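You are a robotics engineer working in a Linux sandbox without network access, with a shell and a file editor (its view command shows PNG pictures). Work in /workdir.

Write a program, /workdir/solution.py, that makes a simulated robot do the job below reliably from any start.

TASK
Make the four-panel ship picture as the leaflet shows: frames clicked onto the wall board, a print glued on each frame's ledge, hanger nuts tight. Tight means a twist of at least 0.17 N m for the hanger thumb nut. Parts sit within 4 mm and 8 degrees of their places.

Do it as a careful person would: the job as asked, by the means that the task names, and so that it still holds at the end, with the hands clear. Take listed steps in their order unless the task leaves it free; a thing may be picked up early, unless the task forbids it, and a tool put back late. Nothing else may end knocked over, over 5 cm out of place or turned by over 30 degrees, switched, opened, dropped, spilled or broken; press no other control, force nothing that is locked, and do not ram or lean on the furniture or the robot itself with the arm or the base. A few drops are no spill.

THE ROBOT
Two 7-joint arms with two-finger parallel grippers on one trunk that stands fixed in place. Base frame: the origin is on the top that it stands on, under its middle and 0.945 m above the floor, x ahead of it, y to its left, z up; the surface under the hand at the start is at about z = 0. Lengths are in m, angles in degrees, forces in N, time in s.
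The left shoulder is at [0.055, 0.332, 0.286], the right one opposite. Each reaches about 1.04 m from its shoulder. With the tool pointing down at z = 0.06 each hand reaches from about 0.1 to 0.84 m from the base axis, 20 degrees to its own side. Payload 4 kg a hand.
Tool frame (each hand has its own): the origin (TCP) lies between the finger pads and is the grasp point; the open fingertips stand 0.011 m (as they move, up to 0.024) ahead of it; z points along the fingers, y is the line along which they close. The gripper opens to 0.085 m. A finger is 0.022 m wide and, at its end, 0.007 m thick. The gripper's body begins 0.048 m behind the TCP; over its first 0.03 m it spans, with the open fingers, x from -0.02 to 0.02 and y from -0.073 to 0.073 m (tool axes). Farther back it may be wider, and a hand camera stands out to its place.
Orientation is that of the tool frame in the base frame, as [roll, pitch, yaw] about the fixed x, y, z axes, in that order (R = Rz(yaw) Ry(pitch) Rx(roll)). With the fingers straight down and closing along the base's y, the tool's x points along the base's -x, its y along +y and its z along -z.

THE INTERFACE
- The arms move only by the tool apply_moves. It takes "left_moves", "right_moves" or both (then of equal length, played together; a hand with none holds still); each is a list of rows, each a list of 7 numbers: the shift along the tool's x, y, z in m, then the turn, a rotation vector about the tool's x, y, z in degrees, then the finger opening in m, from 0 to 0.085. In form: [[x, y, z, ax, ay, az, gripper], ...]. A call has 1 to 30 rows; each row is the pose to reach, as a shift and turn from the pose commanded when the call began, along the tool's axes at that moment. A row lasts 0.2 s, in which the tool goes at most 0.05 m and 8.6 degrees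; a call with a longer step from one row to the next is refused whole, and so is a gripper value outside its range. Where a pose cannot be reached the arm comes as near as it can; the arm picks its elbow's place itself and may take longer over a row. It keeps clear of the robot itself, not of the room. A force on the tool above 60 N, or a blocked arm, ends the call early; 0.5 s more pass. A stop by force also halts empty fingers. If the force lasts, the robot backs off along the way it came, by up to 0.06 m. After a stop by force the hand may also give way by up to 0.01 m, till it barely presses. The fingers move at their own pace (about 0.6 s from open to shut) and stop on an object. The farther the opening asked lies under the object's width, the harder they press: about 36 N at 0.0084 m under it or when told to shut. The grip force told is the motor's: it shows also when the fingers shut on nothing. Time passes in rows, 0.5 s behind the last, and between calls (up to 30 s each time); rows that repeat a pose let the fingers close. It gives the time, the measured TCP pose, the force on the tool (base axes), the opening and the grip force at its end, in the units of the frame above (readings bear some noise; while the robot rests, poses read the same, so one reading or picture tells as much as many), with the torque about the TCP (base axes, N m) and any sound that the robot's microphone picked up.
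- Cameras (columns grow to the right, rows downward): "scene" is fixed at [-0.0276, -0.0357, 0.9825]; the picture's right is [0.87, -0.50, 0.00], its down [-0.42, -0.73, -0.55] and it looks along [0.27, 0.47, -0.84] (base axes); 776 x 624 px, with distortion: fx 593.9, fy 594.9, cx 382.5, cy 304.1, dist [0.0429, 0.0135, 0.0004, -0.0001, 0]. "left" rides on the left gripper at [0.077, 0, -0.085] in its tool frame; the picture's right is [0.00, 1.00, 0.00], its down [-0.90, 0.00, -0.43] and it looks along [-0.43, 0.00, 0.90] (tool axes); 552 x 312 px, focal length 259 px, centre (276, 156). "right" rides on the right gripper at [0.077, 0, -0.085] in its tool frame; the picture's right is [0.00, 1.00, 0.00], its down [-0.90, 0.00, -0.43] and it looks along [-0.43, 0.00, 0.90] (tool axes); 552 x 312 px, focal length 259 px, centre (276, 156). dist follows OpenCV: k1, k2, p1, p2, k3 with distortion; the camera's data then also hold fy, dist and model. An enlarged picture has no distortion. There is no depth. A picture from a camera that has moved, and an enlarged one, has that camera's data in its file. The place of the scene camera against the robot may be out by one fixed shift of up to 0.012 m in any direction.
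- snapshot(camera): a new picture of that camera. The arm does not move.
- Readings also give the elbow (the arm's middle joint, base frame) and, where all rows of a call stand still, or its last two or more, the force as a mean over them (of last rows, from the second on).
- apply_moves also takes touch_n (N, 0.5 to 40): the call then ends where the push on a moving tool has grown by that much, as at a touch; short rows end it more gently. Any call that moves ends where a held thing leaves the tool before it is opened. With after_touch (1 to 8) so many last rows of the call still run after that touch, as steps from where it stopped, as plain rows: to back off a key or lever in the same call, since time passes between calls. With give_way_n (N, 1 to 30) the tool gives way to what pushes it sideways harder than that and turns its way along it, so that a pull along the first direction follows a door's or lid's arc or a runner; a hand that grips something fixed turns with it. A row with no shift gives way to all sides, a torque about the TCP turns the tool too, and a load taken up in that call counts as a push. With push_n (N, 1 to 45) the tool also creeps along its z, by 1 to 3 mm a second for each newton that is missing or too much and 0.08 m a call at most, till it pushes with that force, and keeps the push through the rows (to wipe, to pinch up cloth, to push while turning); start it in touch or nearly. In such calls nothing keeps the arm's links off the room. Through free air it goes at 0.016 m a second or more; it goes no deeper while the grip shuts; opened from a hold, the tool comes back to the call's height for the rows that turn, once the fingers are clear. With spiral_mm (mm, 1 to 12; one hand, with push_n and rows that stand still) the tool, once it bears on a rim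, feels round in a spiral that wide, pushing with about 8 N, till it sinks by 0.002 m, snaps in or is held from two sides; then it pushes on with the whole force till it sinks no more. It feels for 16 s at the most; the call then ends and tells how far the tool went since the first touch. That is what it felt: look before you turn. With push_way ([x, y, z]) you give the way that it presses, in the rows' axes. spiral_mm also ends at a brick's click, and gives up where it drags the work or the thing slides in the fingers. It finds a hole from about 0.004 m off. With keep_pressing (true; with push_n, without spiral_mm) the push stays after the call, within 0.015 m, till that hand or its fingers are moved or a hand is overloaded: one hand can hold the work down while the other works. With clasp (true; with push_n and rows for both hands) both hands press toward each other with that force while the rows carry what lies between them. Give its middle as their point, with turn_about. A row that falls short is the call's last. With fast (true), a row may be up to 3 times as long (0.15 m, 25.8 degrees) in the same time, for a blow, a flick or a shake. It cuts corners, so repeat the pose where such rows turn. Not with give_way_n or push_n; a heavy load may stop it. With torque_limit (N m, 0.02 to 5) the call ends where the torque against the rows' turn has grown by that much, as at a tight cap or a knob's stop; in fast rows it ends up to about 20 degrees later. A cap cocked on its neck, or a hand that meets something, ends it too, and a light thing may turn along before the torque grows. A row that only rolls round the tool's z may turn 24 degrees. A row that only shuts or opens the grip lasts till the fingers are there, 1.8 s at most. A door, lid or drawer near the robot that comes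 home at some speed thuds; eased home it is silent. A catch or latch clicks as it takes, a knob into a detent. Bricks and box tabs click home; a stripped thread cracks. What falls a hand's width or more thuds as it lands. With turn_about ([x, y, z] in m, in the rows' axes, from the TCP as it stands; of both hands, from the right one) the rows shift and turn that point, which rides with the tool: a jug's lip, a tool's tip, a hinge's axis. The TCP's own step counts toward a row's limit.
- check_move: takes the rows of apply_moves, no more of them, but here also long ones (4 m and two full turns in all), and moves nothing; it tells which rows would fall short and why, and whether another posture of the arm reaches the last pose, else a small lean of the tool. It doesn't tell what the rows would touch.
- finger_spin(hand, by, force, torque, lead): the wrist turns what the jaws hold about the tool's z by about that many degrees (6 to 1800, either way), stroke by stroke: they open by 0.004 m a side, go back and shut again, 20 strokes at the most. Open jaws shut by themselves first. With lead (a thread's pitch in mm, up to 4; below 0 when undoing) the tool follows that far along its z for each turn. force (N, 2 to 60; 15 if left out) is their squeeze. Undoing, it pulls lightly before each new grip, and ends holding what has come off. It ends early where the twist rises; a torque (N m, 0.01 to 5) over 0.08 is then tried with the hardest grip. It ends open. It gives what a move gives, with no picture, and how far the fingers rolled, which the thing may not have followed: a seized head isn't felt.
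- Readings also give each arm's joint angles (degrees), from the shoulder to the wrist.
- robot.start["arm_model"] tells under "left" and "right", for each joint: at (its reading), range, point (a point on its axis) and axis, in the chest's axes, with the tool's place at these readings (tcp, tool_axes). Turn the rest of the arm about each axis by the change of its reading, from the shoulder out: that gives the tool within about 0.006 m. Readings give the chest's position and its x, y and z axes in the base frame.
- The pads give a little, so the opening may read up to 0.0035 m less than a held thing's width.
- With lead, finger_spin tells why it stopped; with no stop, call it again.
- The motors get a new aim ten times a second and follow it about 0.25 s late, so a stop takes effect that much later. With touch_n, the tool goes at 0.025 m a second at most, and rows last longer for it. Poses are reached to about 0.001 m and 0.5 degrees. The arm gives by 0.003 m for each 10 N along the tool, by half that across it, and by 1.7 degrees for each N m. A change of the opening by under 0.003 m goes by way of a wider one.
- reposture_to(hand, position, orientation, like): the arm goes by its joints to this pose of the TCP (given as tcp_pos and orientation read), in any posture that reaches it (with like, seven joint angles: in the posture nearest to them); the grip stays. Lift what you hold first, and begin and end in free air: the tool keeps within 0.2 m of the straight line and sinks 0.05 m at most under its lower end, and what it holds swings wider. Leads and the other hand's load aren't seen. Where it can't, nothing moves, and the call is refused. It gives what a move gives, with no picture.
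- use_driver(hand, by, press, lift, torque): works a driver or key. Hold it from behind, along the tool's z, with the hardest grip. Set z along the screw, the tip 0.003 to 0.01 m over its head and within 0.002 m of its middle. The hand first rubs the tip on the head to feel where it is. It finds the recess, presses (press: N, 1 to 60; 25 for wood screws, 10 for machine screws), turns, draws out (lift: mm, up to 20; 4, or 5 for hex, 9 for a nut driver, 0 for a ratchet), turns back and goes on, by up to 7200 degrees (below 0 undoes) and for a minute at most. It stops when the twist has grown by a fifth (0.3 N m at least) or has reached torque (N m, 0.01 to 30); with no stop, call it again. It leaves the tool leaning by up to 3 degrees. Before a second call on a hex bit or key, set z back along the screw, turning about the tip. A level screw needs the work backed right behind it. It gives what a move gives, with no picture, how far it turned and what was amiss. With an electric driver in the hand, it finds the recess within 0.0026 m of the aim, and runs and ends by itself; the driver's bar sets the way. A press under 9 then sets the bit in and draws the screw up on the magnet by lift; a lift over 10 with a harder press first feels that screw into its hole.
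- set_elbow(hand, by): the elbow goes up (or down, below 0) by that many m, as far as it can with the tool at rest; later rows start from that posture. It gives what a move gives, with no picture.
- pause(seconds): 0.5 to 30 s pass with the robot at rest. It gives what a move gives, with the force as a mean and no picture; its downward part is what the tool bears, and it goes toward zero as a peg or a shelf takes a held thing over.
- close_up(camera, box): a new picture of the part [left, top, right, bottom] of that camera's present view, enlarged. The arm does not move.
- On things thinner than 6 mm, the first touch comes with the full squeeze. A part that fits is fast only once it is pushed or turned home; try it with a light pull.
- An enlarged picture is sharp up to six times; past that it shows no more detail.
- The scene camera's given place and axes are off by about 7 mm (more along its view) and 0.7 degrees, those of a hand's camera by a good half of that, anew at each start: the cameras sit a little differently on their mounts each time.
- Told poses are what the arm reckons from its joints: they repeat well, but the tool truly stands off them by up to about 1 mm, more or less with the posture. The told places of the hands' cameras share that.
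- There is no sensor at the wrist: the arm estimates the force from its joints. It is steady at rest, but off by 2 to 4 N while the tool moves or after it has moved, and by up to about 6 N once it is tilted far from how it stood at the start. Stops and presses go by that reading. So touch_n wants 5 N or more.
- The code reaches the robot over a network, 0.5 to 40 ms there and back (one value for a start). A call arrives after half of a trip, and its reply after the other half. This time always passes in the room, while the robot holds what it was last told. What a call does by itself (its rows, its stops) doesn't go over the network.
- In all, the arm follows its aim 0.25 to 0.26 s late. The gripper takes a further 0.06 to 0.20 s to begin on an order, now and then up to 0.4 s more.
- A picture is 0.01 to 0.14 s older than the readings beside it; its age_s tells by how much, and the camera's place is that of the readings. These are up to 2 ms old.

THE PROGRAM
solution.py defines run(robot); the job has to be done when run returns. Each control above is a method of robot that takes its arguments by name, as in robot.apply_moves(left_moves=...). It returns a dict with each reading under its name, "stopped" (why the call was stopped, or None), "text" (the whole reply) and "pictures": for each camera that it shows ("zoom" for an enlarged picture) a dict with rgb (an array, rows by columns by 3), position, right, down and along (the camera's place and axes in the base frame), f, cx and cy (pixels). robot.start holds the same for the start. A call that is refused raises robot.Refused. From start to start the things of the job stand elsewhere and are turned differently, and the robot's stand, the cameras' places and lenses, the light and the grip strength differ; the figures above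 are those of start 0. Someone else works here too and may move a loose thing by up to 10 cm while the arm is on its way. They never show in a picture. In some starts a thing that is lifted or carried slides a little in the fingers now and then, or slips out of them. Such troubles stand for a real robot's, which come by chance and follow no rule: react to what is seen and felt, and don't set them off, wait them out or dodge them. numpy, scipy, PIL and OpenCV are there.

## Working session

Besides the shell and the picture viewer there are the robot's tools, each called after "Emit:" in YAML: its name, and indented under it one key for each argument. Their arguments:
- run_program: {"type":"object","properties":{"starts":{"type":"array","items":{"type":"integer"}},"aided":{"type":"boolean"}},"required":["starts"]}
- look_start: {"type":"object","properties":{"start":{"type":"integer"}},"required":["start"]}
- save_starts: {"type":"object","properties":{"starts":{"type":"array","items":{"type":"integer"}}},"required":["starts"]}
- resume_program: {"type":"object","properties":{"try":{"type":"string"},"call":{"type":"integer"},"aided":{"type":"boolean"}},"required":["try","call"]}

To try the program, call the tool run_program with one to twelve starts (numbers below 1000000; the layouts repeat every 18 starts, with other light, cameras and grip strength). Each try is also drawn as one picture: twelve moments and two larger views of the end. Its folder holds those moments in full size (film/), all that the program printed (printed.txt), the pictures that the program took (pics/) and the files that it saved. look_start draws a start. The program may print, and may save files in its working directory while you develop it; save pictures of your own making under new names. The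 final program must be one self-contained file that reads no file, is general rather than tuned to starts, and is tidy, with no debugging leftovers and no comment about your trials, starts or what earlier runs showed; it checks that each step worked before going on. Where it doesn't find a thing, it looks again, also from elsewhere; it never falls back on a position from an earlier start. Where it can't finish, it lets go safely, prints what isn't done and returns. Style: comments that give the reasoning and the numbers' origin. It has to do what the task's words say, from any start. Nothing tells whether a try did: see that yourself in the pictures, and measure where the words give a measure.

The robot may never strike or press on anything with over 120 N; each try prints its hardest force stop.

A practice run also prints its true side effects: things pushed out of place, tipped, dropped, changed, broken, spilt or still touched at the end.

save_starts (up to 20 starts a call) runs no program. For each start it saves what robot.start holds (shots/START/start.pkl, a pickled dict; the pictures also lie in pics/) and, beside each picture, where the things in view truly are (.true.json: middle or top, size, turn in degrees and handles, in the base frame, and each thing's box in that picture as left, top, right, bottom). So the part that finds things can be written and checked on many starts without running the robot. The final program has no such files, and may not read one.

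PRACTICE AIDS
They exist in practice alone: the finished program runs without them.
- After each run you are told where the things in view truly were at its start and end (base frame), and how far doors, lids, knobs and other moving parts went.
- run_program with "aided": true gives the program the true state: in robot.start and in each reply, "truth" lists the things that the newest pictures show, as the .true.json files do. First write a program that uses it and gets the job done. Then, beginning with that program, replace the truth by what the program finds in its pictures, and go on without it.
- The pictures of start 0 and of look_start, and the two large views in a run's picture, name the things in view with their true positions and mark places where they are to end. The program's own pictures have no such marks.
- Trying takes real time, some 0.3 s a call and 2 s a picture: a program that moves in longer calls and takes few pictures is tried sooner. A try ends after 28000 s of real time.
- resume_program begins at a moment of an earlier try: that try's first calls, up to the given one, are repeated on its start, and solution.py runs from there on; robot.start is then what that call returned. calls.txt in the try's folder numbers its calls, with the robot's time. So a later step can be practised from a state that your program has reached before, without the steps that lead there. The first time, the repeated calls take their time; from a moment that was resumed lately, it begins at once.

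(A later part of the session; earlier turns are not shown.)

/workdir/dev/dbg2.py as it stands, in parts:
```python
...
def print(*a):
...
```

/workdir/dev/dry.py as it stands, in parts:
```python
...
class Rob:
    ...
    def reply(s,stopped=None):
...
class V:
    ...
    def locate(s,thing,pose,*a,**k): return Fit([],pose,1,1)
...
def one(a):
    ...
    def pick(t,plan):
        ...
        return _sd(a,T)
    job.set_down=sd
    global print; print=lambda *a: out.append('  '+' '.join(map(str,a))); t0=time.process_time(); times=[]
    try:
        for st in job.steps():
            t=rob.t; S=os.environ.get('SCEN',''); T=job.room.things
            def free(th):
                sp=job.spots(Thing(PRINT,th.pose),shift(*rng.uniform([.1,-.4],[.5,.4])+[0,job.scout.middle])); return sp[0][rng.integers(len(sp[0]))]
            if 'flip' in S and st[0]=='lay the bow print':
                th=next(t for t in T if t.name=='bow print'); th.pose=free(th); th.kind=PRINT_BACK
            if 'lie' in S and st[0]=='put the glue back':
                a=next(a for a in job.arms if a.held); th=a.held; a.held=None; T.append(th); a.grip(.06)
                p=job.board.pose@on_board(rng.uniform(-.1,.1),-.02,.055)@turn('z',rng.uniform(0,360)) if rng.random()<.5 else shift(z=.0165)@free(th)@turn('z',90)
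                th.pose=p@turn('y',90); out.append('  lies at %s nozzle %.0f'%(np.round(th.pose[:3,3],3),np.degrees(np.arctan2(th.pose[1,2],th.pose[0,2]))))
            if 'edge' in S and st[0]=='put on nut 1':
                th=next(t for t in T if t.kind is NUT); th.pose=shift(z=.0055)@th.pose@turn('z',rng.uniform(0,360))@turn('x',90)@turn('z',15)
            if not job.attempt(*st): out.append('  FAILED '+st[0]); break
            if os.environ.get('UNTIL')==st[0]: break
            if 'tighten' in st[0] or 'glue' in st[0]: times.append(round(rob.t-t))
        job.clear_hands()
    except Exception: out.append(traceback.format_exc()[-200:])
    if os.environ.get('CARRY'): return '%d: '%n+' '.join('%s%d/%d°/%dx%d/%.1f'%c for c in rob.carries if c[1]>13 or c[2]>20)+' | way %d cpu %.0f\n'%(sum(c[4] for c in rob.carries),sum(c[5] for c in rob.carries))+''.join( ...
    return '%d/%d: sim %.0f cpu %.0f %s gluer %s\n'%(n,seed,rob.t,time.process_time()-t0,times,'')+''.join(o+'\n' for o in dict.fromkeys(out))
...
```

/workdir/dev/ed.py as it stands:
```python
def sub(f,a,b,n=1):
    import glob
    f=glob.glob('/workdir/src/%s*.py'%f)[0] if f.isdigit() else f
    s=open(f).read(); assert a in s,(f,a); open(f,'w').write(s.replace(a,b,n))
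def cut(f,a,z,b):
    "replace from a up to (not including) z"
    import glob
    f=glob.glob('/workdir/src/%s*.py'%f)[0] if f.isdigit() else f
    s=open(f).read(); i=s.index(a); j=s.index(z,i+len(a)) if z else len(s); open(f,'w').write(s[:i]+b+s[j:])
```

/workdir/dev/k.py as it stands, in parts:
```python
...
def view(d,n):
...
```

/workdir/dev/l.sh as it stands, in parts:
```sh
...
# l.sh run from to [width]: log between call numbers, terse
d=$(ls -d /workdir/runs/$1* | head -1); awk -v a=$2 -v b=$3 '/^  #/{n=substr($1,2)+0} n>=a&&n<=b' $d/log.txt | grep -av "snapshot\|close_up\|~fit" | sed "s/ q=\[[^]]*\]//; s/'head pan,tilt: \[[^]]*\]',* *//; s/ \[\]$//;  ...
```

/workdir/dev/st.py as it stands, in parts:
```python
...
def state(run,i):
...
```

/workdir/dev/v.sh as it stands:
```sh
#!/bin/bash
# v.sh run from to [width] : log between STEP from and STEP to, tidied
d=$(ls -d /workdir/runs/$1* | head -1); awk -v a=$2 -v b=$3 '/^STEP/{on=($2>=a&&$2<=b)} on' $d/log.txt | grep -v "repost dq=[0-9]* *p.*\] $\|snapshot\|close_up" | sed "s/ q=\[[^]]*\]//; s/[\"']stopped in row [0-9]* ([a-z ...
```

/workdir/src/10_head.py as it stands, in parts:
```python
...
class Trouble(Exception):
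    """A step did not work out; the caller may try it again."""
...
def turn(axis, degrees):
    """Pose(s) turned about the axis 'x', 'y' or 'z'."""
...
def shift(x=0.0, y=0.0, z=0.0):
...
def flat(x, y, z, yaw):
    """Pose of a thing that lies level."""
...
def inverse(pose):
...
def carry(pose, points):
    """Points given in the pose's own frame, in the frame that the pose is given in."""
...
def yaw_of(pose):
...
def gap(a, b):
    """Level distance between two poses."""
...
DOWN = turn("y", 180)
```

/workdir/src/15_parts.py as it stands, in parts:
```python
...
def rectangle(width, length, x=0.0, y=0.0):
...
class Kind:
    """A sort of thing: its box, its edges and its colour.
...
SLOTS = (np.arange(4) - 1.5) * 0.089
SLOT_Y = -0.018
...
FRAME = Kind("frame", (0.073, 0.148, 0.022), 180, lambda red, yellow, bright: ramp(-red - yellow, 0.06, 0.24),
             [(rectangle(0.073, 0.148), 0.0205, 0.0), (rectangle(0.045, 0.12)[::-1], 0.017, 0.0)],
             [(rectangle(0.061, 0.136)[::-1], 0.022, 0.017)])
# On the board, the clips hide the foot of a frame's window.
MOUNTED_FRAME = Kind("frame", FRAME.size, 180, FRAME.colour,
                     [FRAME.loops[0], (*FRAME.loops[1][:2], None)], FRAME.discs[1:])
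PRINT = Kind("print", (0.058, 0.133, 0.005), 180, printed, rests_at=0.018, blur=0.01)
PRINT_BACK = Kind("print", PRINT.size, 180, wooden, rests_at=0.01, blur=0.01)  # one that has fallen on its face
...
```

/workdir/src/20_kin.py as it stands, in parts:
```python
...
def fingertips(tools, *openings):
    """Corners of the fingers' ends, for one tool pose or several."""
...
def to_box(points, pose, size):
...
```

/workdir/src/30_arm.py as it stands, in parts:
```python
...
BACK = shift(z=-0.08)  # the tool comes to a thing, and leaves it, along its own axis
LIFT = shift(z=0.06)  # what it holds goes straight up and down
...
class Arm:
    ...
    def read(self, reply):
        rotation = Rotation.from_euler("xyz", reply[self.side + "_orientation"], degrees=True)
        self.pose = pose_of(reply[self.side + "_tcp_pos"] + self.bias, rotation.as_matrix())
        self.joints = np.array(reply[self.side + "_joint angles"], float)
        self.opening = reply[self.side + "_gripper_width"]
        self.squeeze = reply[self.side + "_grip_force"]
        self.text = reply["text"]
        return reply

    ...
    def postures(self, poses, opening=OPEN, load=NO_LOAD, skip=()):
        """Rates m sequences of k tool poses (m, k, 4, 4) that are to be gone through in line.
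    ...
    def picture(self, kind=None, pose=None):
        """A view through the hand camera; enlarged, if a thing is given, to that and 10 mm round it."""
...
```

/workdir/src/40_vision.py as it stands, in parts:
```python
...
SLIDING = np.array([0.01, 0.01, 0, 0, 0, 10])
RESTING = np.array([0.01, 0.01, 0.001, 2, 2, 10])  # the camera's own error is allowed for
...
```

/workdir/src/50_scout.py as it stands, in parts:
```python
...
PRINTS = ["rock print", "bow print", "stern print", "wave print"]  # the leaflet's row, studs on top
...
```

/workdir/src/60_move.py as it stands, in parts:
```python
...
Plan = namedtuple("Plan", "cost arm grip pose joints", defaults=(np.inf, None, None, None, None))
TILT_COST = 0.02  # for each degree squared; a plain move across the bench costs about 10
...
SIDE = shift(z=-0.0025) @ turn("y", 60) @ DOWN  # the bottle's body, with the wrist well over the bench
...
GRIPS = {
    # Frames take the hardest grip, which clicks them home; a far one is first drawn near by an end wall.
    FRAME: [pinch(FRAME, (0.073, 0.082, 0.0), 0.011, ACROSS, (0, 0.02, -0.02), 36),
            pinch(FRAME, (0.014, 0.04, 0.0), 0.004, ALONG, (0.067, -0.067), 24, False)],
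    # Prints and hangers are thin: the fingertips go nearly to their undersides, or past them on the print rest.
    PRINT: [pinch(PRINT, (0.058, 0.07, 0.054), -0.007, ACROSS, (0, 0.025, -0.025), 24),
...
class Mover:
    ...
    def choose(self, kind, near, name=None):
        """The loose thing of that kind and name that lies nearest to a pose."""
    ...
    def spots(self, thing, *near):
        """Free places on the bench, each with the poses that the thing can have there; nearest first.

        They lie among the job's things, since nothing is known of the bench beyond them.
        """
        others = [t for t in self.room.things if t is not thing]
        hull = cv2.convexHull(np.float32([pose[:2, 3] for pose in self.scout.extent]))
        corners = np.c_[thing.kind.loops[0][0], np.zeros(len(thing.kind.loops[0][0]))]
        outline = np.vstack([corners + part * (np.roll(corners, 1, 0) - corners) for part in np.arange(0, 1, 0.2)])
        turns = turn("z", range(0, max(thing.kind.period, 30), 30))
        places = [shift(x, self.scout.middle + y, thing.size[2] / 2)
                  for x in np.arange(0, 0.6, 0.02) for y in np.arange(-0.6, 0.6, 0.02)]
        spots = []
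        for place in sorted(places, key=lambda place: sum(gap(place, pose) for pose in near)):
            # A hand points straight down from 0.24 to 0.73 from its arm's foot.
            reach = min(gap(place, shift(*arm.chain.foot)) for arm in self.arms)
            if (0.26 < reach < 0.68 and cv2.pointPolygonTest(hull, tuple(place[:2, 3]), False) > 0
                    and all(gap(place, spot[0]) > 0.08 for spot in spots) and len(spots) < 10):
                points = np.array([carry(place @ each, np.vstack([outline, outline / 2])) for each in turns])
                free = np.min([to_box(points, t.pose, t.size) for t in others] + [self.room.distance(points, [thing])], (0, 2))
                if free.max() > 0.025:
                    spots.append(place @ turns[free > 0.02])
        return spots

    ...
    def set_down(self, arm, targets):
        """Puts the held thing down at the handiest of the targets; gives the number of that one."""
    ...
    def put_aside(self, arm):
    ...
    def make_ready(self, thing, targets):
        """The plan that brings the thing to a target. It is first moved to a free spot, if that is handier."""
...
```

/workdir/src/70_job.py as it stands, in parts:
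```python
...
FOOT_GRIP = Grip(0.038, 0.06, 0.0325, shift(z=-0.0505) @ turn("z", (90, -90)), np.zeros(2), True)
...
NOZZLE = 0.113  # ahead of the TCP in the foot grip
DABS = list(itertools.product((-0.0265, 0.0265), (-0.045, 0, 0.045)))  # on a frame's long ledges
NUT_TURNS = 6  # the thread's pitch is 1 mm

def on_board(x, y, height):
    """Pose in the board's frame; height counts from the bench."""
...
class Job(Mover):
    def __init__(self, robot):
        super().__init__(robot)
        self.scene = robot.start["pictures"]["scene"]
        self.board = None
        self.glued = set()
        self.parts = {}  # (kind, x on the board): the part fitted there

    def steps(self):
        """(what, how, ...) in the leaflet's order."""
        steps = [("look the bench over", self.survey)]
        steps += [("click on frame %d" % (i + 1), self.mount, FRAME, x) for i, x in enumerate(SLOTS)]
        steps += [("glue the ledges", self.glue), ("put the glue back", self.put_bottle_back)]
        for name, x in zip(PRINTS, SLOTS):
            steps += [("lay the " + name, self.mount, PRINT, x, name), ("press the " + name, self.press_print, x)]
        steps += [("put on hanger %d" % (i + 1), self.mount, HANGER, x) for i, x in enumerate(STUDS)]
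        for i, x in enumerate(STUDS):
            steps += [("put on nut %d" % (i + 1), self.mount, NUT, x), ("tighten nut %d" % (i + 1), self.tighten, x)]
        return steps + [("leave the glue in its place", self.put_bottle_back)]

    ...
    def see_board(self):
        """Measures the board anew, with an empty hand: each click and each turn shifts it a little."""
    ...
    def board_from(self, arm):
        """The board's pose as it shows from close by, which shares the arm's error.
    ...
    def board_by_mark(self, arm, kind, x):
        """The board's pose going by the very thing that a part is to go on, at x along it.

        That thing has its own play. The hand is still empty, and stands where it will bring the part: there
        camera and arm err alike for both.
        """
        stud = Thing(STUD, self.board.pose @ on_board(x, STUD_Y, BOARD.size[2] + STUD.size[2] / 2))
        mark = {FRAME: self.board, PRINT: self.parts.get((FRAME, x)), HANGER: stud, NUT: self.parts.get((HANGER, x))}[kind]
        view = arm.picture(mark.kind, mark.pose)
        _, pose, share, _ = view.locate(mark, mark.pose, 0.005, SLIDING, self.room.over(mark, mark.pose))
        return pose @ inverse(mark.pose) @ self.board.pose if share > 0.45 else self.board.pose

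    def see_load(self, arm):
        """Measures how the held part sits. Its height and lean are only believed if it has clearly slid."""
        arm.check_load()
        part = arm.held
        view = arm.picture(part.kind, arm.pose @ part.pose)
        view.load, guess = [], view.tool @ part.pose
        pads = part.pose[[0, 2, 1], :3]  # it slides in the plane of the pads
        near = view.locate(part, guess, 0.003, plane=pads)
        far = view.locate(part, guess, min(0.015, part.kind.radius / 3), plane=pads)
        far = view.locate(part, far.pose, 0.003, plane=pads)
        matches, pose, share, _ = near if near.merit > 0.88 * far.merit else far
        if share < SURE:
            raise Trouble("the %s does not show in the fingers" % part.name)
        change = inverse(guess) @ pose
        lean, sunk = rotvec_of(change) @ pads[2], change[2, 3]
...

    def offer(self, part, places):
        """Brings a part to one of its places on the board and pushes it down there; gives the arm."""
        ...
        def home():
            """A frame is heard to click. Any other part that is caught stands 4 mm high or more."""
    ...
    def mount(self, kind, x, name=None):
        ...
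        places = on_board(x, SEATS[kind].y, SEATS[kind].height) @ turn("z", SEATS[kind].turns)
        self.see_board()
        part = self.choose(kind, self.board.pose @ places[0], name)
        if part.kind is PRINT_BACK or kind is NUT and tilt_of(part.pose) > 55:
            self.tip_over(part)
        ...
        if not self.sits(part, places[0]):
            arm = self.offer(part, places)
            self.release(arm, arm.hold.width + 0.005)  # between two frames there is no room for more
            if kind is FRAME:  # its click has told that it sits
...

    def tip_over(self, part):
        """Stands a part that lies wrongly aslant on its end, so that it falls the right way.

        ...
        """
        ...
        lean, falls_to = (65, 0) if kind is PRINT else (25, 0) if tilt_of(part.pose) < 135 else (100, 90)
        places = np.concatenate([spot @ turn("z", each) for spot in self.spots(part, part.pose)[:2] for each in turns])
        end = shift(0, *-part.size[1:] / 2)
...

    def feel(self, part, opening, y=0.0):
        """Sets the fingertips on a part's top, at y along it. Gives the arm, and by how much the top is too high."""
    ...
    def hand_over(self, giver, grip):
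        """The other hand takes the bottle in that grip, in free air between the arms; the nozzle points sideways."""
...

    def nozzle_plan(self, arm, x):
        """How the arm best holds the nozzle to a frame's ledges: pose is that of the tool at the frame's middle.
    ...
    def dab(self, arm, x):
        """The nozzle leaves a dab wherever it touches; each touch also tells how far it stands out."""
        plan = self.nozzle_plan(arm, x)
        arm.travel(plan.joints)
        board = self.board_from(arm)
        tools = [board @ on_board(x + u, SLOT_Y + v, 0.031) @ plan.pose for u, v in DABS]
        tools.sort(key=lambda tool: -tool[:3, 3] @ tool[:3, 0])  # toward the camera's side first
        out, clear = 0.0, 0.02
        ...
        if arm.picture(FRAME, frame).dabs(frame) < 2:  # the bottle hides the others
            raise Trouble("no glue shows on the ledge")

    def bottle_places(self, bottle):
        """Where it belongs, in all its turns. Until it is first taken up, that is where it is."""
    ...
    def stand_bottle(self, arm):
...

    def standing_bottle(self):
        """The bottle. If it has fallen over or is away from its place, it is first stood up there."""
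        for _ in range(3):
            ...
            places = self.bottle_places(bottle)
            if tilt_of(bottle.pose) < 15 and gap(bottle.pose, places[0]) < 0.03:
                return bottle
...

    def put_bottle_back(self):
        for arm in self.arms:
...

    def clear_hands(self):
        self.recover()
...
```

```bash
cd /workdir; python - <<'E'
exec(open('dev/ed.py').read())
cut('15','# On the board, the clips hide','PRINT = Kind','''# On the board, the clips hide the foot of a frame's window. Their own edges, unlike the rim's, have no doubles.
MOUNTED_FRAME = Kind("frame", FRAME.size, 180, FRAME.colour, [FRAME.loops[0], (*FRAME.loops[1][:2], None)]
                     + [(rectangle(0.0443, 0.0183, 0, y), 0.0057, None) for y in (-0.0505, 0.0505)])
''')
sub('30','''        self.text = reply["text"]
''','''        self.text, self.time = reply["text"], reply["time_s"]
''')
sub('70','''NUT_TURNS = 6''','''OPEN_TIME = 265  # s: the glue skins over in just under five minutes, and then holds nothing
LAYING_TIME = 50  # s: to fetch a print and let it go over its frame
NUT_TURNS = 6''')
sub('70','''        self.glued = set()
''','''        self.coats = {x: [] for x in SLOTS}  # the times when each frame was given glue
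''')
cut('70','''        steps += [("glue the ledges"''','''        steps += [("put on hanger''','''        for name, x in zip(PRINTS, SLOTS):
            steps += [("glue on the " + name, self.mount, PRINT, x, name), ("press the " + name, self.press_print, x)]
''')
cut('70','''        view = arm.picture(mark.kind, mark.pose)''','''    def see_load''','''        # A frame's many edges only tell its right fit from a shifted one if the camera's error is allowed for.
        freedom, over = RESTING if kind is PRINT else SLIDING, self.room.over(mark, mark.pose)
        _, pose, share, _ = arm.picture(mark.kind, mark.pose).locate(mark, mark.pose, 0.005, freedom, over)
        pose = flat(*pose[:2, 3], mark.pose[2, 3], yaw_of(pose)) if share > 0.45 else mark.pose
        return pose @ inverse(mark.pose) @ self.board.pose

''')
sub('70','''        self.see_board()
        part = self.choose(kind, self.board.pose @ places[0], name)
''','''        if kind is PRINT:
            self.standing_bottle(np.inf)
        self.see_board()
        part = self.choose(kind, self.board.pose @ places[0], name)
''')
sub('70','''            arm = self.offer(part, places)
''','''            if kind is PRINT and self.glue_age(x) > OPEN_TIME - LAYING_TIME:
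                self.make_ready(part, self.board.pose @ places)
                self.glue(SLOTS[SLOTS >= x][:2])  # two at a time, as in the leaflet: glue for four would dry
            arm = self.offer(part, places)
            if kind is PRINT and self.glue_age(x) > OPEN_TIME:
                raise Trouble("the glue has dried")
''')
cut('70','''    def nozzle_plan(self, arm, x):''','''        """The nozzle leaves''','''    def glue_age(self, x):
        return max(arm.time for arm in self.arms) - max(self.coats[x], default=-np.inf)

    def dab_spots(self, x):
        """In the board's frame. A new coat goes between the dabs of a dried one."""
        aside = (0, 0.014, -0.014)[len(self.coats[x]) % 3]
        return [on_board(x + u, SLOT_Y + v + aside, 0.031) for u, v in DABS]

    def nozzle_plan(self, arm, x):
        """How the arm best holds the nozzle to a frame's ledges: pose is that of the tool at the frame's middle.

        The fingers centre the bottle along the line that they close along, so that should cross the ledge.
        """
        choices = list(itertools.product(range(0, 360, 45), (0, 15, -15, 30, -30)))
        poses = np.array([turn("z", b) @ turn("y", tilt) @ shift(z=NOZZLE) @ DOWN for b, tilt in choices])
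        points = [on_board(x, SLOT_Y, 0.09), *self.dab_spots(x)]
        costs, joints = arm.postures(self.board.pose @ points @ poses[:, None], FOOT_GRIP.width, skip=[arm.other])
        costs += [10 * abs(np.cos(np.radians(b))) + 2 * TILT_COST * tilt ** 2 for b, tilt in choices]
        return Plan(costs.min(), arm, FOOT_GRIP, poses[costs.argmin()], joints[costs.argmin()])

    def glue(self, slots):
        """Dabs the ledges of those frames, and stands the bottle back."""
        bottle = self.standing_bottle()
        plans = [self.plan(bottle, bottle.pose, [bottle.pose], arms=[arm.other]) for arm in self.arms]
        costs = [plan.cost + sum(self.nozzle_plan(arm, x).cost for x in slots) for arm, plan in zip(self.arms, plans)]
        if not np.isfinite(min(costs)):
            raise Trouble("the glue cannot be brought to the frames")
        arm, plan = self.arms[np.argmin(costs)], plans[np.argmin(costs)]
        bottle.pose = bottle.pose @ plan.pose @ inverse(SIDE)  # it is round: count its turn from the grip
        self.hand_over(self.pick(bottle, plan._replace(pose=SIDE)), FOOT_GRIP)
        for x in slots:
            self.dab(arm, x)
        self.stand_bottle(arm)
        self.standing_bottle()
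        self.see_board()

    def dab(self, arm, x):
''')
sub('70','''        board = self.board_from(arm)
        tools = [board @ on_board(x + u, SLOT_Y + v, 0.031) @ plan.pose for u, v in DABS]
''','''        board, begun = self.board_from(arm), arm.time
        tools = [board @ spot @ plan.pose for spot in self.dab_spots(x)]
''')
sub('70','''            raise Trouble("no glue shows on the ledge")
''','''            raise Trouble("no glue shows on the ledge")
        self.coats[x].append(begun)
''')
sub('70','''    def standing_bottle(self):
        """The bottle. If it has fallen over or is away from its place, it is first stood up there."""''','''    def standing_bottle(self, within=0.03):
        """The bottle. If it has fallen over or is not so near to its place, it is first stood up there."""''')
sub('70','gap(bottle.pose, places[0]) < 0.03:','gap(bottle.pose, places[0]) < within:')
cut('70','''    def put_bottle_back(self):''','''    def clear_hands''','')
sub('70','("leave the glue in its place", self.put_bottle_back)','("leave the glue in its place", self.standing_bottle)')
E
cat > dev/t1.py <<'E'
exec(open('/workdir/dev/st.py').read())
import json
job=state('041_start182',11)
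for t in job.room.things: print(t.name,t.pose[:3,3],round(yaw_of(t.pose)))
print(job.room.leaflet[:3,3],yaw_of(job.room.leaflet))
E
OMP_NUM_THREADS=1 python dev/t1.py; tail -c 3000 runs/041_start182/printed.txt | head -30; ls runs/041_start182 | grep -v "^k0\|^state"
```

```text
board [0.319 0.504 0.007] -90
hanger [0.149 0.483 0.002] -67
hanger [0.096 0.55  0.002] 155
nut [0.154 0.398 0.007] 19
print rest [0.257 0.188 0.004] -90
print rest [0.256 0.098 0.004] -90
print rest [0.421 0.098 0.004] -90
print rest [0.417 0.189 0.004] -90
hanger rest [0.32  0.732 0.005] 90
frame [0.301 0.637 0.025] -90
frame [0.301 0.548 0.025] -90
frame [0.301 0.459 0.025] -90
frame [0.301 0.37  0.025] -90
glue bottle [0.377 0.275 0.062] -77
wave print [0.254 0.099 0.02 ] -90
stern print [0.418 0.1   0.02 ] -90
rock print [0.301 0.637 0.034] -90
bow print [0.301 0.548 0.034] -90
[0.44  0.499 0.   ] 0.0
calls.txt
film
film.png
log.txt
pics
printed.txt
solution.py
truth.json
```

```bash
cd /workdir; python - <<'E'
exec(open('dev/ed.py').read())
sub('60','''        corners = np.c_[thing.kind.loops[0][0], np.zeros(len(thing.kind.loops[0][0]))]
''','''        corners = np.pad(thing.kind.loops[0][0], [(0, 0), (0, 1)])
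''')
sub('60','''                points = np.array([carry(place @ each, np.vstack([outline, outline / 2])) for each in turns])
''','''                points = np.array([carry(place @ each, np.vstack([outline, outline / 2])) for each in turns])
                points[..., 2] = 0.003
''')
E
ls runs/041_start182/k04[5-9]*; ls runs/041_start175/k04[4-6]*
```

```text
runs/041_start182/k0452_v.pkl
runs/041_start182/k0454_v.pkl
runs/041_start182/k0456_v.pkl
runs/041_start182/k0459_v.pkl
runs/041_start182/k0461_v.pkl
runs/041_start182/k0464_v.pkl
runs/041_start182/k0471_v.pkl
runs/041_start182/k0481_v.pkl
runs/041_start182/k0485_v.pkl
runs/041_start182/k0489_v.pkl
runs/041_start182/k0491_v.pkl
runs/041_start182/k0493_v.pkl
runs/041_start182/k0497_v.pkl
runs/041_start175/k0442_v.pkl
runs/041_start175/k0445_v.pkl
runs/041_start175/k0447_v.pkl
runs/041_start175/k0449_v.pkl
runs/041_start175/k0451_v.pkl
runs/041_start175/k0453_v.pkl
runs/041_start175/k0455_v.pkl
runs/041_start175/k0457_v.pkl
runs/041_start175/k0459_v.pkl
runs/041_start175/k0461_v.pkl
runs/041_start175/k0464_v.pkl
runs/041_start175/k0466_v.pkl
```

```bash
cd /workdir; OMP_NUM_THREADS=1 python dev/kk.py "stern print" 041_start182:454p 041_start182:461p 041_start182:464p 041_start175:447p 041_start175:451p 041_start175:455p; cat > dev/t1.py <<'E'
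import sys; sys.argv=['','035']
exec(open('/workdir/dev/k.py').read().split("if __name__")[0])
for d,n,w in(('182',461,'stern'),('175',451,'wave')):
    v=view('/workdir/runs/041_start'+d,n); print([u for u in v.k['truth'] if w in u['name'] or 'rest' in u['name'] or 'ship' in u['name'] or 'bottle' in u['name']]); print(v.k['pose'])
E
python dev/t1.py
```

```text
[{'name': 'stern print', 'centre': [0.536, 0.247, 0.013], 'size': [0.058, 0.133, 0.005], 'yaw': -33.0, 'tilt': 173, 'foot_top_z': [0.003, 0.024]}, {'name': 'ship picture leaflet', 'centre': [0.535, 0.499, 0.133], 'size': [0.42, 0.193, 0.265], 'yaw': -90.0, 'tilt': 0, 'foot_top_z': [0.0, 0.265]}, {'name': 'small glue bottle', 'centre': [0.375, 0.277, 0.063], 'size': [0.038, 0.038, 0.125], 'yaw': -14.0, 'tilt': 0, 'foot_top_z': [0.0, 0.125]}, {'name': 'hanger rest', 'centre': [0.32, 0.732, 0.005], 'size': [0.15, 0.024, 0.01], 'yaw': 0.0, 'tilt': 0, 'foot_top_z': [0.0, 0.01]}]
[[1.     0.     0.     0.3444]
 [0.     1.     0.     0.4363]
 [0.     0.     1.     0.0205]
 [0.     0.     0.     1.    ]]
[{'name': 'wave print', 'centre': [0.36, 0.302, 0.02], 'size': [0.058, 0.133, 0.005], 'yaw': 91.0, 'tilt': 141, 'foot_top_z': [0.0, 0.04]}, {'name': 'small glue bottle', 'centre': [0.36, 0.259, 0.063], 'size': [0.038, 0.038, 0.125], 'yaw': -52.0, 'tilt': 0, 'foot_top_z': [0.0, 0.125]}, {'name': 'ship picture leaflet', 'centre': [0.539, 0.5, 0.133], 'size': [0.42, 0.193, 0.265], 'yaw': -90.0, 'tilt': 0, 'foot_top_z': [0.0, 0.265]}, {'name': 'print rest', 'centre': [0.388, 0.087, 0.009], 'size': [0.17, 0.32, 0.018], 'yaw': -101.0, 'tilt': 0, 'foot_top_z': [0.0, 0.018]}]
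[[-0.1684 -0.9857  0.      0.3625]
 [ 0.9857 -0.1684  0.      0.3042]
 [ 0.      0.      1.      0.0125]
 [ 0.      0.      0.      1.    ]]
```

View /workdir/v/m.png

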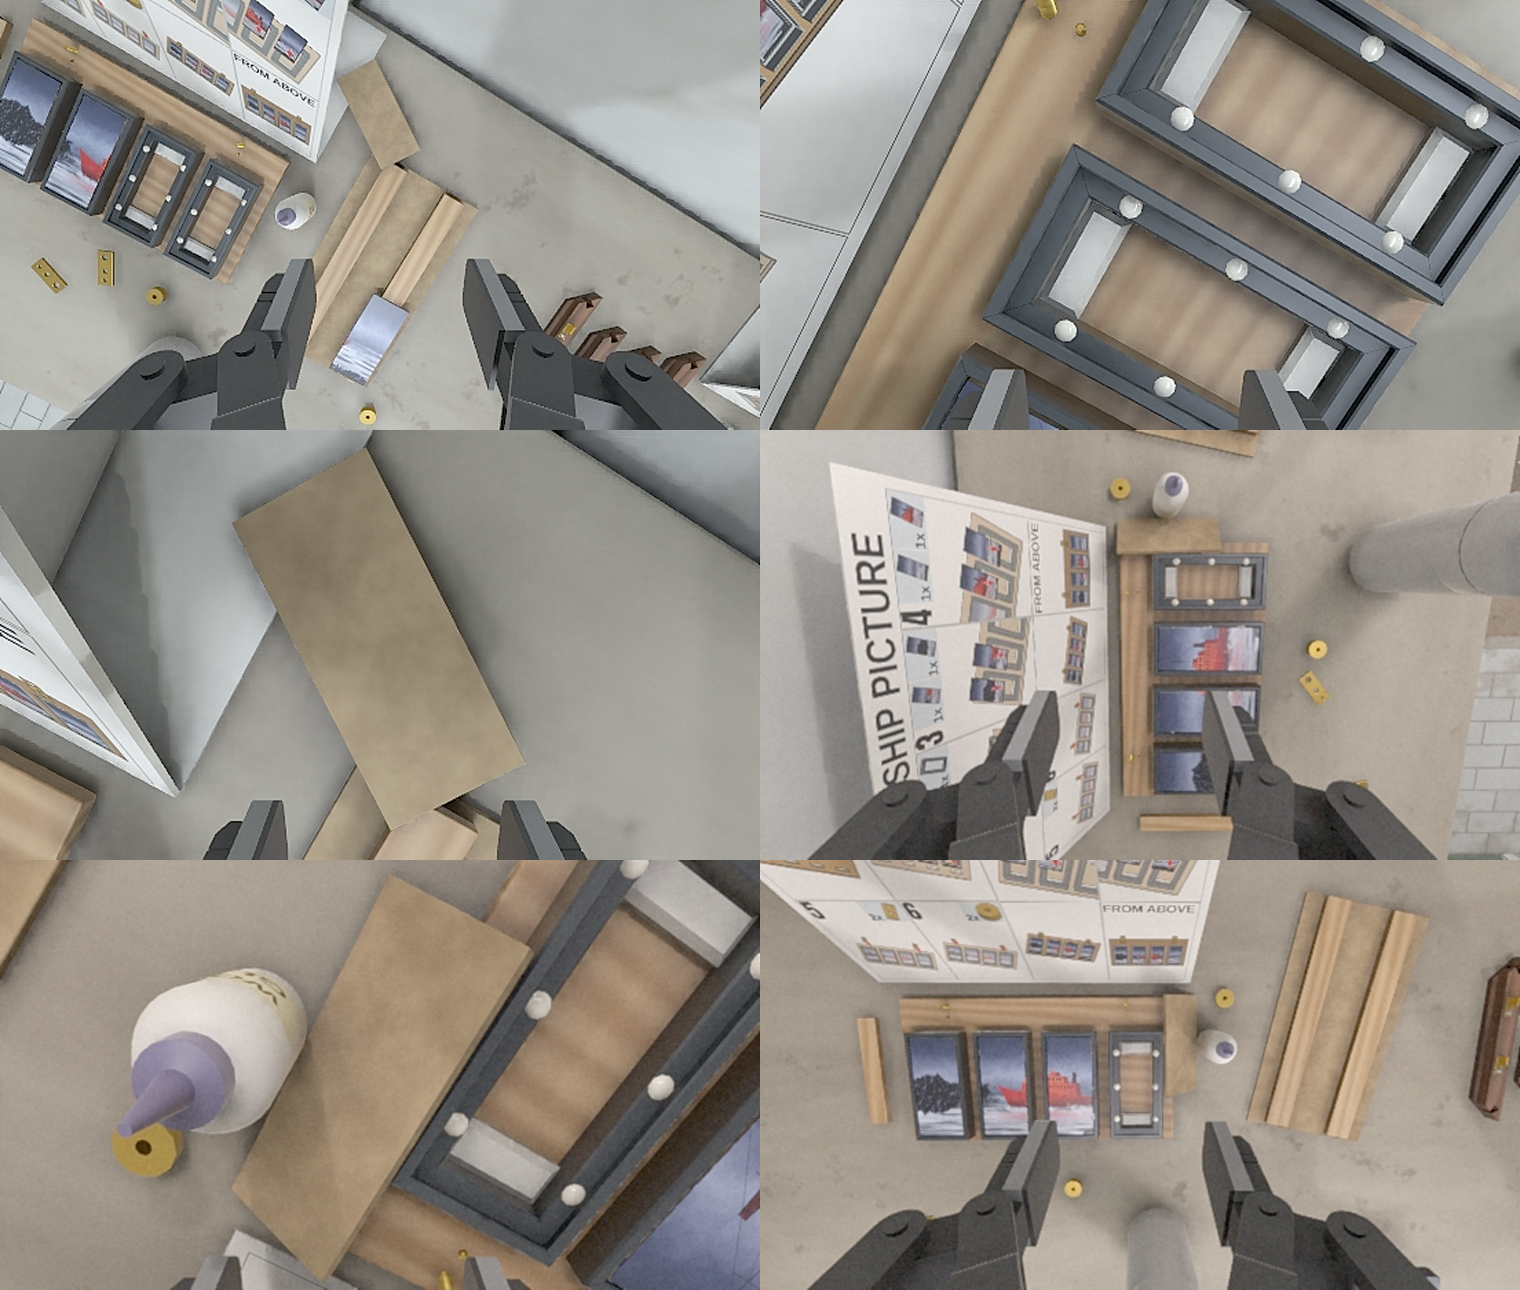

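```bash
cd /workdir; cat > dev/t1.py <<'E'
exec(open('/workdir/dev/st.py').read())
job=state('041_start182',11)
for a in job.arms: a.joints=a.home.copy()
part=next(t for t in job.room.things if t.name=='stern print'); part.kind=PRINT_BACK
for s in(1,-1):
  part.pose=flat(.536,.247,.0125,-33)@turn('x',7*s)
  print('ends',carry(part.pose,[[0,.066,0],[0,-.066,0]]))
  for arm in job.arms:
    for grip in GRIPS[PRINT_BACK]:
        tools,under=part.pose@grip.poses,job.room.under(part,part.pose)
        c,j=arm.postures(np.stack([tools@BACK,tools,LIFT@tools],1),grip.wide,skip=under+[arm.other]); print(arm.side,np.round(c).reshape(4,-1))
        tips=fingertips(tools,grip.wide,grip.width); room=[tips[...,2]]+[to_box(tips,t.pose,t.size) for t in under if t is not part]; print(np.round(1e3*np.min(room,(0,2))).reshape(4,-1))
print([s[0][:2,3] for s in job.spots(part,part.pose)])
E
OMP_NUM_THREADS=1 python dev/t1.py
```

```text
ends [[0.572 0.302 0.021]
 [0.5   0.192 0.004]]
left [[inf inf inf inf inf inf inf inf inf]
 [inf inf  7.  6.  5.  9. inf inf inf]
 [inf inf inf inf inf inf inf inf inf]
 [inf inf inf inf inf 12.  9.  9. 12.]]
[[16. 16. 15. 15. 15. 17. 16. 16. 15.]
 [-1. -3. -4. -4. -4. -0. -2. -3. -4.]
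 [15. 16. 16. 17. 15. 15. 15. 16. 16.]
 [-4. -3. -2. -0. -4. -4. -4. -3. -1.]]
right [[inf inf inf inf inf inf inf inf inf]
 [inf inf 13. 13. 15. inf inf inf inf]
 [inf inf inf inf inf inf inf inf inf]
 [inf inf inf inf inf 12. 12. 13. 12.]]
[[16. 16. 15. 15. 15. 17. 16. 16. 15.]
 [-1. -3. -4. -4. -4. -0. -2. -3. -4.]
 [15. 16. 16. 17. 15. 15. 15. 16. 16.]
 [-4. -3. -2. -0. -4. -4. -4. -3. -1.]]
ends [[0.572 0.302 0.004]
 [0.5   0.192 0.021]]
left [[inf inf inf inf inf inf inf inf inf]
 [12.  6.  6.  5. 13. inf inf inf inf]
 [inf inf inf inf inf inf inf inf inf]
 [inf inf inf inf inf inf 15.  9.  9.]]
[[4. 5. 5. 6. 4. 4. 4. 5. 5.]
 [7. 8. 8. 9. 7. 7. 7. 8. 8.]
 [5. 5. 4. 4. 4. 6. 5. 5. 4.]
 [8. 8. 7. 7. 7. 9. 8. 8. 7.]]
right [[inf inf inf inf inf inf inf inf inf]
 [18. 13. 13. 16. inf inf inf inf inf]
 [inf inf inf inf inf inf inf inf inf]
 [inf inf inf inf inf inf 16. 10. 13.]]
[[4. 5. 5. 6. 4. 4. 4. 5. 5.]
 [7. 8. 8. 9. 7. 7. 7. 8. 8.]
 [5. 5. 4. 4. 4. 6. 5. 5. 4.]
 [8. 8. 7. 7. 7. 9. 8. 8. 7.]]
[array([0.5  , 0.783]), array([0.16 , 0.663]), array([0.42 , 0.803]), array([0.32 , 0.803]), array([0.48 , 0.863]), array([0.24 , 0.803]), array([0.4  , 0.883]), array([0.32 , 0.883])]
```

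```bash
cd /workdir; python - <<'E'
exec(open('dev/ed.py').read())
cut('70','''        places = np.concatenate([spot @ turn("z", each) for spot in self.spots(part''','''    def feel(''','''        spots, end = np.concatenate(self.spots(part, part.pose)), shift(0, *-part.size[1:] / 2)
        places, turns = (spots[:, None] @ turn("z", turns)).reshape(-1, 1, 4, 4), turn("z", turns)
        leaning, fallen = ((places @ end @ turn("x", angle) @ inverse(end) @ turns).reshape(-1, 4, 4)
                           for angle in (lean, falls_to))
        plan = self.plan(part, part.pose, leaning @ side, False)
        if not np.isfinite(plan.cost):  # no grip serves for that as it lies: it first goes to a free spot
            self.put_aside(self.pick(part, self.plan(part, part.pose, spots @ side, False)))
            return
        chosen = self.set_down(self.pick(part, plan), leaning @ side)
        part.kind, part.pose, part.doubtful = kind, fallen[chosen], True

''')
sub('dev/dry.py',"'lay the bow print'","'glue on the bow print'")
sub('dev/dry.py',"if 'tighten' in st[0] or 'glue' in st[0]: times.append(round(rob.t-t))","if 'glue on' in st[0]: times.append(round(job.glue_age(st[3])))")
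E
grep -n "def tip_over" -A22 src/70_job.py
```

```text
239:    def tip_over(self, part):
240-        """Stands a part that lies wrongly aslant on its end, so that it falls the right way.
241-
242-        That rights a print that lay on its face, and a nut that was on edge. An upturned nut first gets on edge.
243-        """
244-        kind, side, turns = (NUT, np.eye(4), range(0, 360, 30)) if part.kind is NUT else (PRINT, DOWN, (0, 180))
245-        lean, falls_to = (65, 0) if kind is PRINT else (25, 0) if tilt_of(part.pose) < 135 else (100, 90)
246-        spots, end = np.concatenate(self.spots(part, part.pose)), shift(0, *-part.size[1:] / 2)
247-        places, turns = (spots[:, None] @ turn("z", turns)).reshape(-1, 1, 4, 4), turn("z", turns)
248-        leaning, fallen = ((places @ end @ turn("x", angle) @ inverse(end) @ turns).reshape(-1, 4, 4)
249-                           for angle in (lean, falls_to))
250-        plan = self.plan(part, part.pose, leaning @ side, False)
251-        if not np.isfinite(plan.cost):  # no grip serves for that as it lies: it first goes to a free spot
252-            self.put_aside(self.pick(part, self.plan(part, part.pose, spots @ side, False)))
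253-            return
254-        chosen = self.set_down(self.pick(part, plan), leaning @ side)
255-        part.kind, part.pose, part.doubtful = kind, fallen[chosen], True
256-
257-    def feel(self, part, opening, y=0.0):
258-        """Sets the fingertips on a part's top, at y along it. Gives the arm, and by how much the top is too high."""
259-        grip = pinch(part.kind, (opening,) * 3, part.size[2], range(0, 360, 30), (y,), 48)
260-        tools, plans = part.pose @ grip.poses, []
261-        for arm in self.arms:
```

```bash
cd /workdir; python - <<'E'
exec(open('dev/ed.py').read())
sub('70','np.concatenate(self.spots(part, part.pose)), shift','np.concatenate(self.spots(part, part.pose)[:6]), shift')
sub('70','''        if not np.isfinite(plan.cost):  # no grip serves for that as it lies: it first goes to a free spot
            self.put_aside(self.pick(part, self.plan(part, part.pose, spots @ side, False)))
''','''        if kind is PRINT and not np.isfinite(plan.cost):  # no grip serves as it lies: it first goes to a free spot
            self.put_aside(self.pick(part, self.plan(part, part.pose, spots, False)))
''')
E
cat > dev/t1.py <<'E'
exec(open('/workdir/dev/st.py').read())
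import time
job=state('041_start182',11)
for a in job.arms: a.joints=a.home.copy()
part=next(t for t in job.room.things if t.name=='stern print'); part.kind=PRINT_BACK
part.pose=flat(.536,.247,.0125,-33)@turn('x',-7)
def pick(t,plan): print(plan.cost,plan.arm and plan.arm.side,plan.pose,time.process_time()); raise SystemExit
job.pick=pick; job.tip_over(part)
E
OMP_NUM_THREADS=1 python dev/t1.py;  time OMP_NUM_THREADS=1 python dev/dry.py "range(18)" | grep -v "turn \|bottle \[\|pick frame\|pick hanger\|pick nut\|set down"
```

```text
36.05697234348284 left [[-0.    -1.     0.    -0.   ]
 [-0.914  0.     0.407 -0.046]
 [-0.407  0.    -0.914  0.02 ]
 [ 0.     0.     0.     1.   ]] 0.90806528
0/0: sim 1236 cpu 46 [143, 187, 140, 184] gluer 
  pick stern print at [0.48 0.04] by left cost 26 tilt 0 
1/0: sim 1306 cpu 49 [147, 193, 142, 184] gluer 
  pick glue bottle at [0.38 0.22] by right cost 30 tilt 60 
  pick rock print at [0.4  0.12] by left cost 26 tilt 12 
  pick glue bottle at [0.38 0.22] by right cost 27 tilt 60 
2/0: sim 1272 cpu 48 [143, 185, 142, 182] gluer 
  (made up glue bottle at [0.4   0.284])
  pick glue bottle at [0.4  0.28] by right cost 31 tilt 60 
  pick glue bottle at [0.4  0.28] by right cost 26 tilt 60 
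3/0: sim 1343 cpu 63 [143, 187, 143, 189] gluer 
  (made up glue bottle at [0.36 0.26])
  pick glue bottle at [0.36 0.26] by right cost 25 tilt 60 
  put on nut 1: the nut is out of reach
4/0: sim 1293 cpu 46 [147, 192, 143, 192] gluer 
  pick glue bottle at [0.35 0.24] by right cost 26 tilt 60 
  pick stern print at [0.4  0.06] by left cost 27 tilt 12 
5/0: sim 1267 cpu 46 [140, 181, 141, 181] gluer 
  (made up glue bottle at [0.4  0.28])
  pick glue bottle at [0.4  0.28] by right cost 31 tilt 60 
  pick rock print at [0.41 0.19] by left cost 26 tilt 12 
  pick glue bottle at [0.4  0.28] by right cost 27 tilt 60 
6/0: sim 1321 cpu 53 [148, 224, 155, 204] gluer 
  pick glue bottle at [0.34 0.29] by right cost 28 tilt 60 
  pick bow print at [0.18 0.18] by left cost 26 tilt 12 
  pick bow print at [0.12 0.75] by left cost 29 tilt 12 
  pick wave print at [0.17 0.09] by left cost 38 tilt 0 
7/0: sim 1325 cpu 50 [148, 197, 144, 188] gluer 
  (made up nut at [0.38  0.726])
  pick glue bottle at [0.34 0.25] by right cost 25 tilt 60 
  pick rock print at [0.48 0.17] by left cost 30 tilt 12 
8/0: sim 1339 cpu 49 [147, 191, 143, 195] gluer 
  pick stern print at [0.42 0.05] by left cost 30 tilt 12 
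9/0: sim 1252 cpu 47 [146, 187, 147, 189] gluer 
  (made up glue bottle at [0.44  0.212])
  pick glue bottle at [0.44 0.21] by right cost 25 tilt 60 
  pick rock print at [0.44 0.14] by left cost 34 tilt 12 
10/0: sim 1288 cpu 46 [148, 194, 141, 185] gluer 
  pick glue bottle at [0.37 0.21] by right cost 25 tilt 60 
11/0: sim 1241 cpu 47 [154, 192, 142, 184] gluer 
  pick glue bottle at [0.29 0.28] by right cost 26 tilt 60 
  pick rock print at [0.43 0.16] by left cost 36 tilt 12 
12/0: sim 1369 cpu 48 [148, 188, 144, 200] gluer 
13/0: sim 1283 cpu 48 [147, 187, 145, 186] gluer 
  (made up glue bottle at [0.46  0.196])
  pick rock print at [0.48 0.12] by left cost 28 tilt 0 
14/0: sim 1301 cpu 51 [140, 183, 136, 171] gluer 
15/0: sim 1273 cpu 47 [140, 182, 141, 189] gluer 
  pick glue bottle at [0.34 0.26] by right cost 26 tilt 60 
16/0: sim 1352 cpu 52 [146, 191, 141, 187] gluer 
17/0: sim 1202 cpu 44 [147, 186, 144, 183] gluer 
  (made up glue bottle at [0.48 0.2 ])
  pick glue bottle at [0.48 0.2 ] by right cost 25 tilt 60 
  pick rock print at [0.48 0.12] by left cost 30 tilt 0 
real	7m27.696s
user	13m49.891s
sys	0m50.943s
```

```bash
cd /workdir; for r in 176 187; do echo == $r; dev/v.sh 041_start$r 17 17 150 | grep -av "repost\|genexpr" | sed 's/ tz=[-0-9.]*//' | cut -c1-165 | head -42; done
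```

```text
== 176
STEP 17 put on nut 1 call 544 t 0
  #549 r t=1086 1r[0,0,0,0,0,0,38.0]  p=[156.2,-589.9,367.9] f=[0.0,-2.2,0.6] w=38.4 gf=0.1 
    ~board_by_mark hanger n=240 share=0.70/0.51 d=[-3.8,-2.1,0.0] r=[0,0,0.3] | vs truth [-1.7,1.9,0.0] yaw 0.6 tilt 0/0
    ~pick nut at [0.091,0.097,0.007] right cost 24 tilt 12 final True
  #554 r t=1095 1r[0,0,0,0,0,0,38.0]  p=[415.3,312.7,113.0] f=[-0.9,-1.3,-0.6] w=38.4 gf=0.0 
  #557 r t=1104 1r[0,0.4,0.1,0,0,0,38.0]  p=[93.8,114.2,107.4] f=[-0.2,-1.9,0.9] w=38.4 gf=0.0 
    ~reach_for nut n=111 share=1.00/0.81 d=[2.0,4.4,1.0] r=[0,-0.2,17.0] | vs truth [-0.7,1.6,1.0] yaw -3.1 tilt 0/0
  #559 r t=1105 3r[3.9,-1.5,49.2,-3.4,0,-16.0,38.0]  p=[92.0,107.9,58.0] f=[-0.7,-1.9,0.6] w=38.4 gf=0.0 
    ~reach_for nut n=110 share=0.99/0.71 d=[-0.2,0.3,0.5] r=[0.5,-0.1,4.0] | vs truth [-1.1,1.3,0.5] yaw 0.2 tilt 1/0
  #561 r t=1108 8r[-0.1,-0.2,30.0,-0.5,0,-2.2,38.0] T6 p=[92.4,101.2,28.4] f=[-0.4,-1.1,1.6] w=38.4 gf=0.1 
  #562 r t=1109 1r[0,0,0,0,0,0,0.0]  p=[92.6,101.7,28.6] f=[-0.7,-1.0,1.4] w=25.3 gf=29.0 
  #563 r t=1110 3r[-12.5,0,-58.7,0,0,0,0.0]  p=[92.2,101.6,89.6] f=[0.5,-1.2,0.3] w=25.3 gf=29.2 
    ~see_load nut n=75 share=1.00/0.73 d=[0.6,-0.3,0.7] r=[-0.3,-2.0,2.3] | vs truth [-2.1,2.7,1.1] yaw 0.8 tilt 2/2
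    ~see_load nut n=75 share=1.00/0.73 d=[0.6,-0.3,0.7] r=[-0.3,-2.0,2.3] | vs truth [-2.0,2.7,1.1] yaw 0.8 tilt 2/2
    ~see_load nut n=75 share=1.00/0.73 d=[0,0,0.0] r=[0.0,0,0.0] | vs truth [-2.1,2.6,1.1] yaw 0.8 tilt 2/2
  #567 r t=1121 13r[11.1,4.0,47.1,0.3,-0.2,1.5,0.0] T6 p=[412.7,316.6,63.8] f=[0.9,-0.3,0.6] w=25.3 gf=28.6 
  #568 r t=1122 1r[-0.7,0,-0.7,0,-0.2,0,0.0]  p=[414.0,316.7,65.5] f=[0.2,-0.6,0.4] w=25.3 gf=28.9 
  #569 r t=1122 1r[1.0,0.2,0.7,0.1,-0.2,0,0.0]  p=[412.0,316.7,64.9] f=[0.7,-1.1,-0.5] w=25.3 gf=29.0 
    ~true_up ([-0.5,-0.1,-0.8],[0,0.2,-0.0]) -> ([-1.2,0,0.3],[0,-0.5,-0.0])
  #570 r t=1125 13r[3.9,0,17.6,0,0,0,0.0] T6 p=[412.7,317.0,53.3] f=[0,-1.8,2.3] w=24.9 gf=28.9 [TOUCH
  #571 r t=1126 1r[0,0,0,0,0,0,29.0]  p=[412.6,316.9,53.1] f=[-0.5,-1.9,1.5] w=28.9 gf=0.2 
  #572 r t=1127 3r[0,0,-80.0,0,0,0,29.0]  p=[395.3,312.8,131.9] f=[-1.2,-0.8,-0.7] w=28.9 gf=0.0 
    ~inspect nut from [416,314,31] True | vs truth [-0.9,2.4,1.0] yaw 0.1 tilt 1/0
PRINT put on nut 1: the nut does not sit in its place
  #575 l t=1132 4r[0,0,0,0,0,0,27.0]  p=[156.1,590.1,368.5] f=[-0.1,0.2,0.8] w=26.8 gf=0.2 
  #576 r t=1133 4r[0,0,0,0,0,0,29.0]  p=[442.0,268.7,128.9] f=[-0.3,-0.1,1.0] w=28.9 gf=0.0 
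    ~seek nut [0.414,0.318,0.032]
    ~inspect nut from [414,318,32] True | vs truth [-1.7,1.6,1.2] yaw 0.0 tilt 0/0
== 187
STEP 17 put on nut 1 call 528 t 0
  #533 r t=1046 1r[0,0,0,0,0,0,38.0]  p=[154.4,-589.5,368.1] f=[1.0,-0.6,0.5] w=38.4 gf=0.0 
    ~board_by_mark hanger n=239 share=0.78/0.59 d=[-1.6,-5.0,0.0] r=[0,0,0.6] | vs truth [1.1,0.7,0.0] yaw 0.3 tilt 0/0
    ~pick nut at [0.278,0.249,0.007] right cost 30 tilt 12 final True
  #538 r t=1058 1r[0,0,0,0,0,0,38.0]  p=[202.1,368.0,112.5] f=[-0.5,-0.4,0.2] w=38.4 gf=0.1 
  #541 r t=1071 1r[-0.3,0,0,0,0,0,38.0]  p=[259.4,250.1,107.4] f=[0.6,-1.7,1.5] w=38.4 gf=0.0 
    ~reach_for nut n=112 share=0.98/0.68 d=[3.2,-1.2,0.6] r=[0.4,0.2,5.2] | vs truth [0.8,-0.3,0.6] yaw -0.1 tilt 0/0
  #543 r t=1072 2r[-3.7,-1.1,50.8,-1.0,0,-4.9,38.0]  p=[273.2,248.4,58.5] f=[1.1,-1.7,1.4] w=38.4 gf=0.0 
    ~reach_for nut n=109 share=1.00/0.72 d=[-0.5,0.6,1.1] r=[0.3,0.3,0.3] | vs truth [0.5,-0.1,1.1] yaw 0.0 tilt 0/0
  #545 r t=1074 8r[0.1,0.2,30.0,0,0,-0.1,38.0] T6 p=[279.6,248.3,28.4] f=[0.1,1.1,-0.6] w=38.4 gf=0.2 
  #546 r t=1075 1r[0,0,0,0,0,0,0.0]  p=[279.8,248.2,28.5] f=[0.8,1.5,0.6] w=23.1 gf=19.6 
  #547 r t=1076 3r[-12.5,0,-58.7,0,0,0,0.0]  p=[279.9,248.3,88.8] f=[1.0,1.6,0.0] w=23.1 gf=20.1 
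    ~see_load nut n=67 share=1.00/0.73 d=[0.2,-0.4,-1.8] r=[-0.2,-1.3,-7.5] | vs truth [1.3,0.7,0.5] yaw 0.2 tilt 1/1
    ~see_load nut n=67 share=1.00/0.73 d=[0.2,-0.4,-1.8] r=[-0.2,-1.3,-7.6] | vs truth [1.3,0.7,0.5] yaw 0.1 tilt 1/1
    ~see_load nut n=67 share=1.00/0.73 d=[0,0,0.0] r=[0,0,0.0] | vs truth [1.3,0.7,0.5] yaw 0.2 tilt 1/1
  #553 r t=1094 13r[14.0,-2.4,46.7,-2.0,-0.2,-8.7,0.0] T6 p=[206.6,366.3,64.4] f=[0,0.9,-1.1] w=23.1 gf=19.7 
  #554 r t=1094 1r[-0.4,-0.6,0.1,-0.2,-0.1,0,0.0]  p=[206.6,367.6,64.1] f=[0,0.2,0.0] w=23.1 gf=19.9 
  #555 r t=1095 1r[0.3,0.4,-0.3,0.3,0,-0.1,0.0]  p=[206.6,367.8,64.3] f=[0.5,-0.5,-0.3] w=23.1 gf=20.0 
    ~true_up ([-0.1,-0.7,0.0],[0.2,0.1,0.0]) -> ([-0.1,0.8,-0.1],[0.2,0.1,0.0])
  #556 r t=1097 12r[3.8,0,17.6,0,0,0,0.0] T6 p=[206.5,367.7,61.0] f=[0.2,-1.2,0.1] w=23.1 gf=19.9 [TOUCH
  #557 r t=1099 6r[0,0,0,0,0,0,0.0] {'push_n': 8,'push_way': [0.20961856290382178,0.001706552818814669,0.9777817475099507]} p=[206.7,367.9,61.0] f=[-1
  #558 r t=1103 6r[0,0,0,0,0,0,0.0] {'push_n': 8,'push_way': [0.2113247964553886,0.0034118181746518456,0.9774099395339867],'spiral_mm': 3} p=[207.8,36
  #559 r t=1104 1r[0,0,0,0,0,0,29.0]  p=[207.7,363.9,54.5] f=[-0.3,1.2,1.0] w=29.6 gf=0.0 
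  #560 r t=1105 3r[0,0,-80.0,0,0,0,29.0]  p=[221.0,352.4,132.6] f=[1.1,0.3,1.3] w=29.6 gf=0.0 
    ~inspect nut from [202,369,31] True | vs truth [0,-0.5,1.7] yaw 2.0 tilt 1/0
PRINT put on nut 1: the nut does not sit in its place
  #564 l t=1118 4r[0,0,0,0,0,0,27.0]  p=[156.1,589.0,368.3] f=[1.9,-0.1,0.5] w=27.2 gf=0.1 
  #565 r t=1119 4r[0,0,0,0,0,0,29.0]  p=[245.2,343.2,128.9] f=[0,-1.3,-0.4] w=29.6 gf=0.0 
    ~seek nut [0.207,0.366,0.033]
    ~inspect nut from [207,366,33] True | vs truth [0.1,-0.5,0.8] yaw 0.3 tilt 0/0
```

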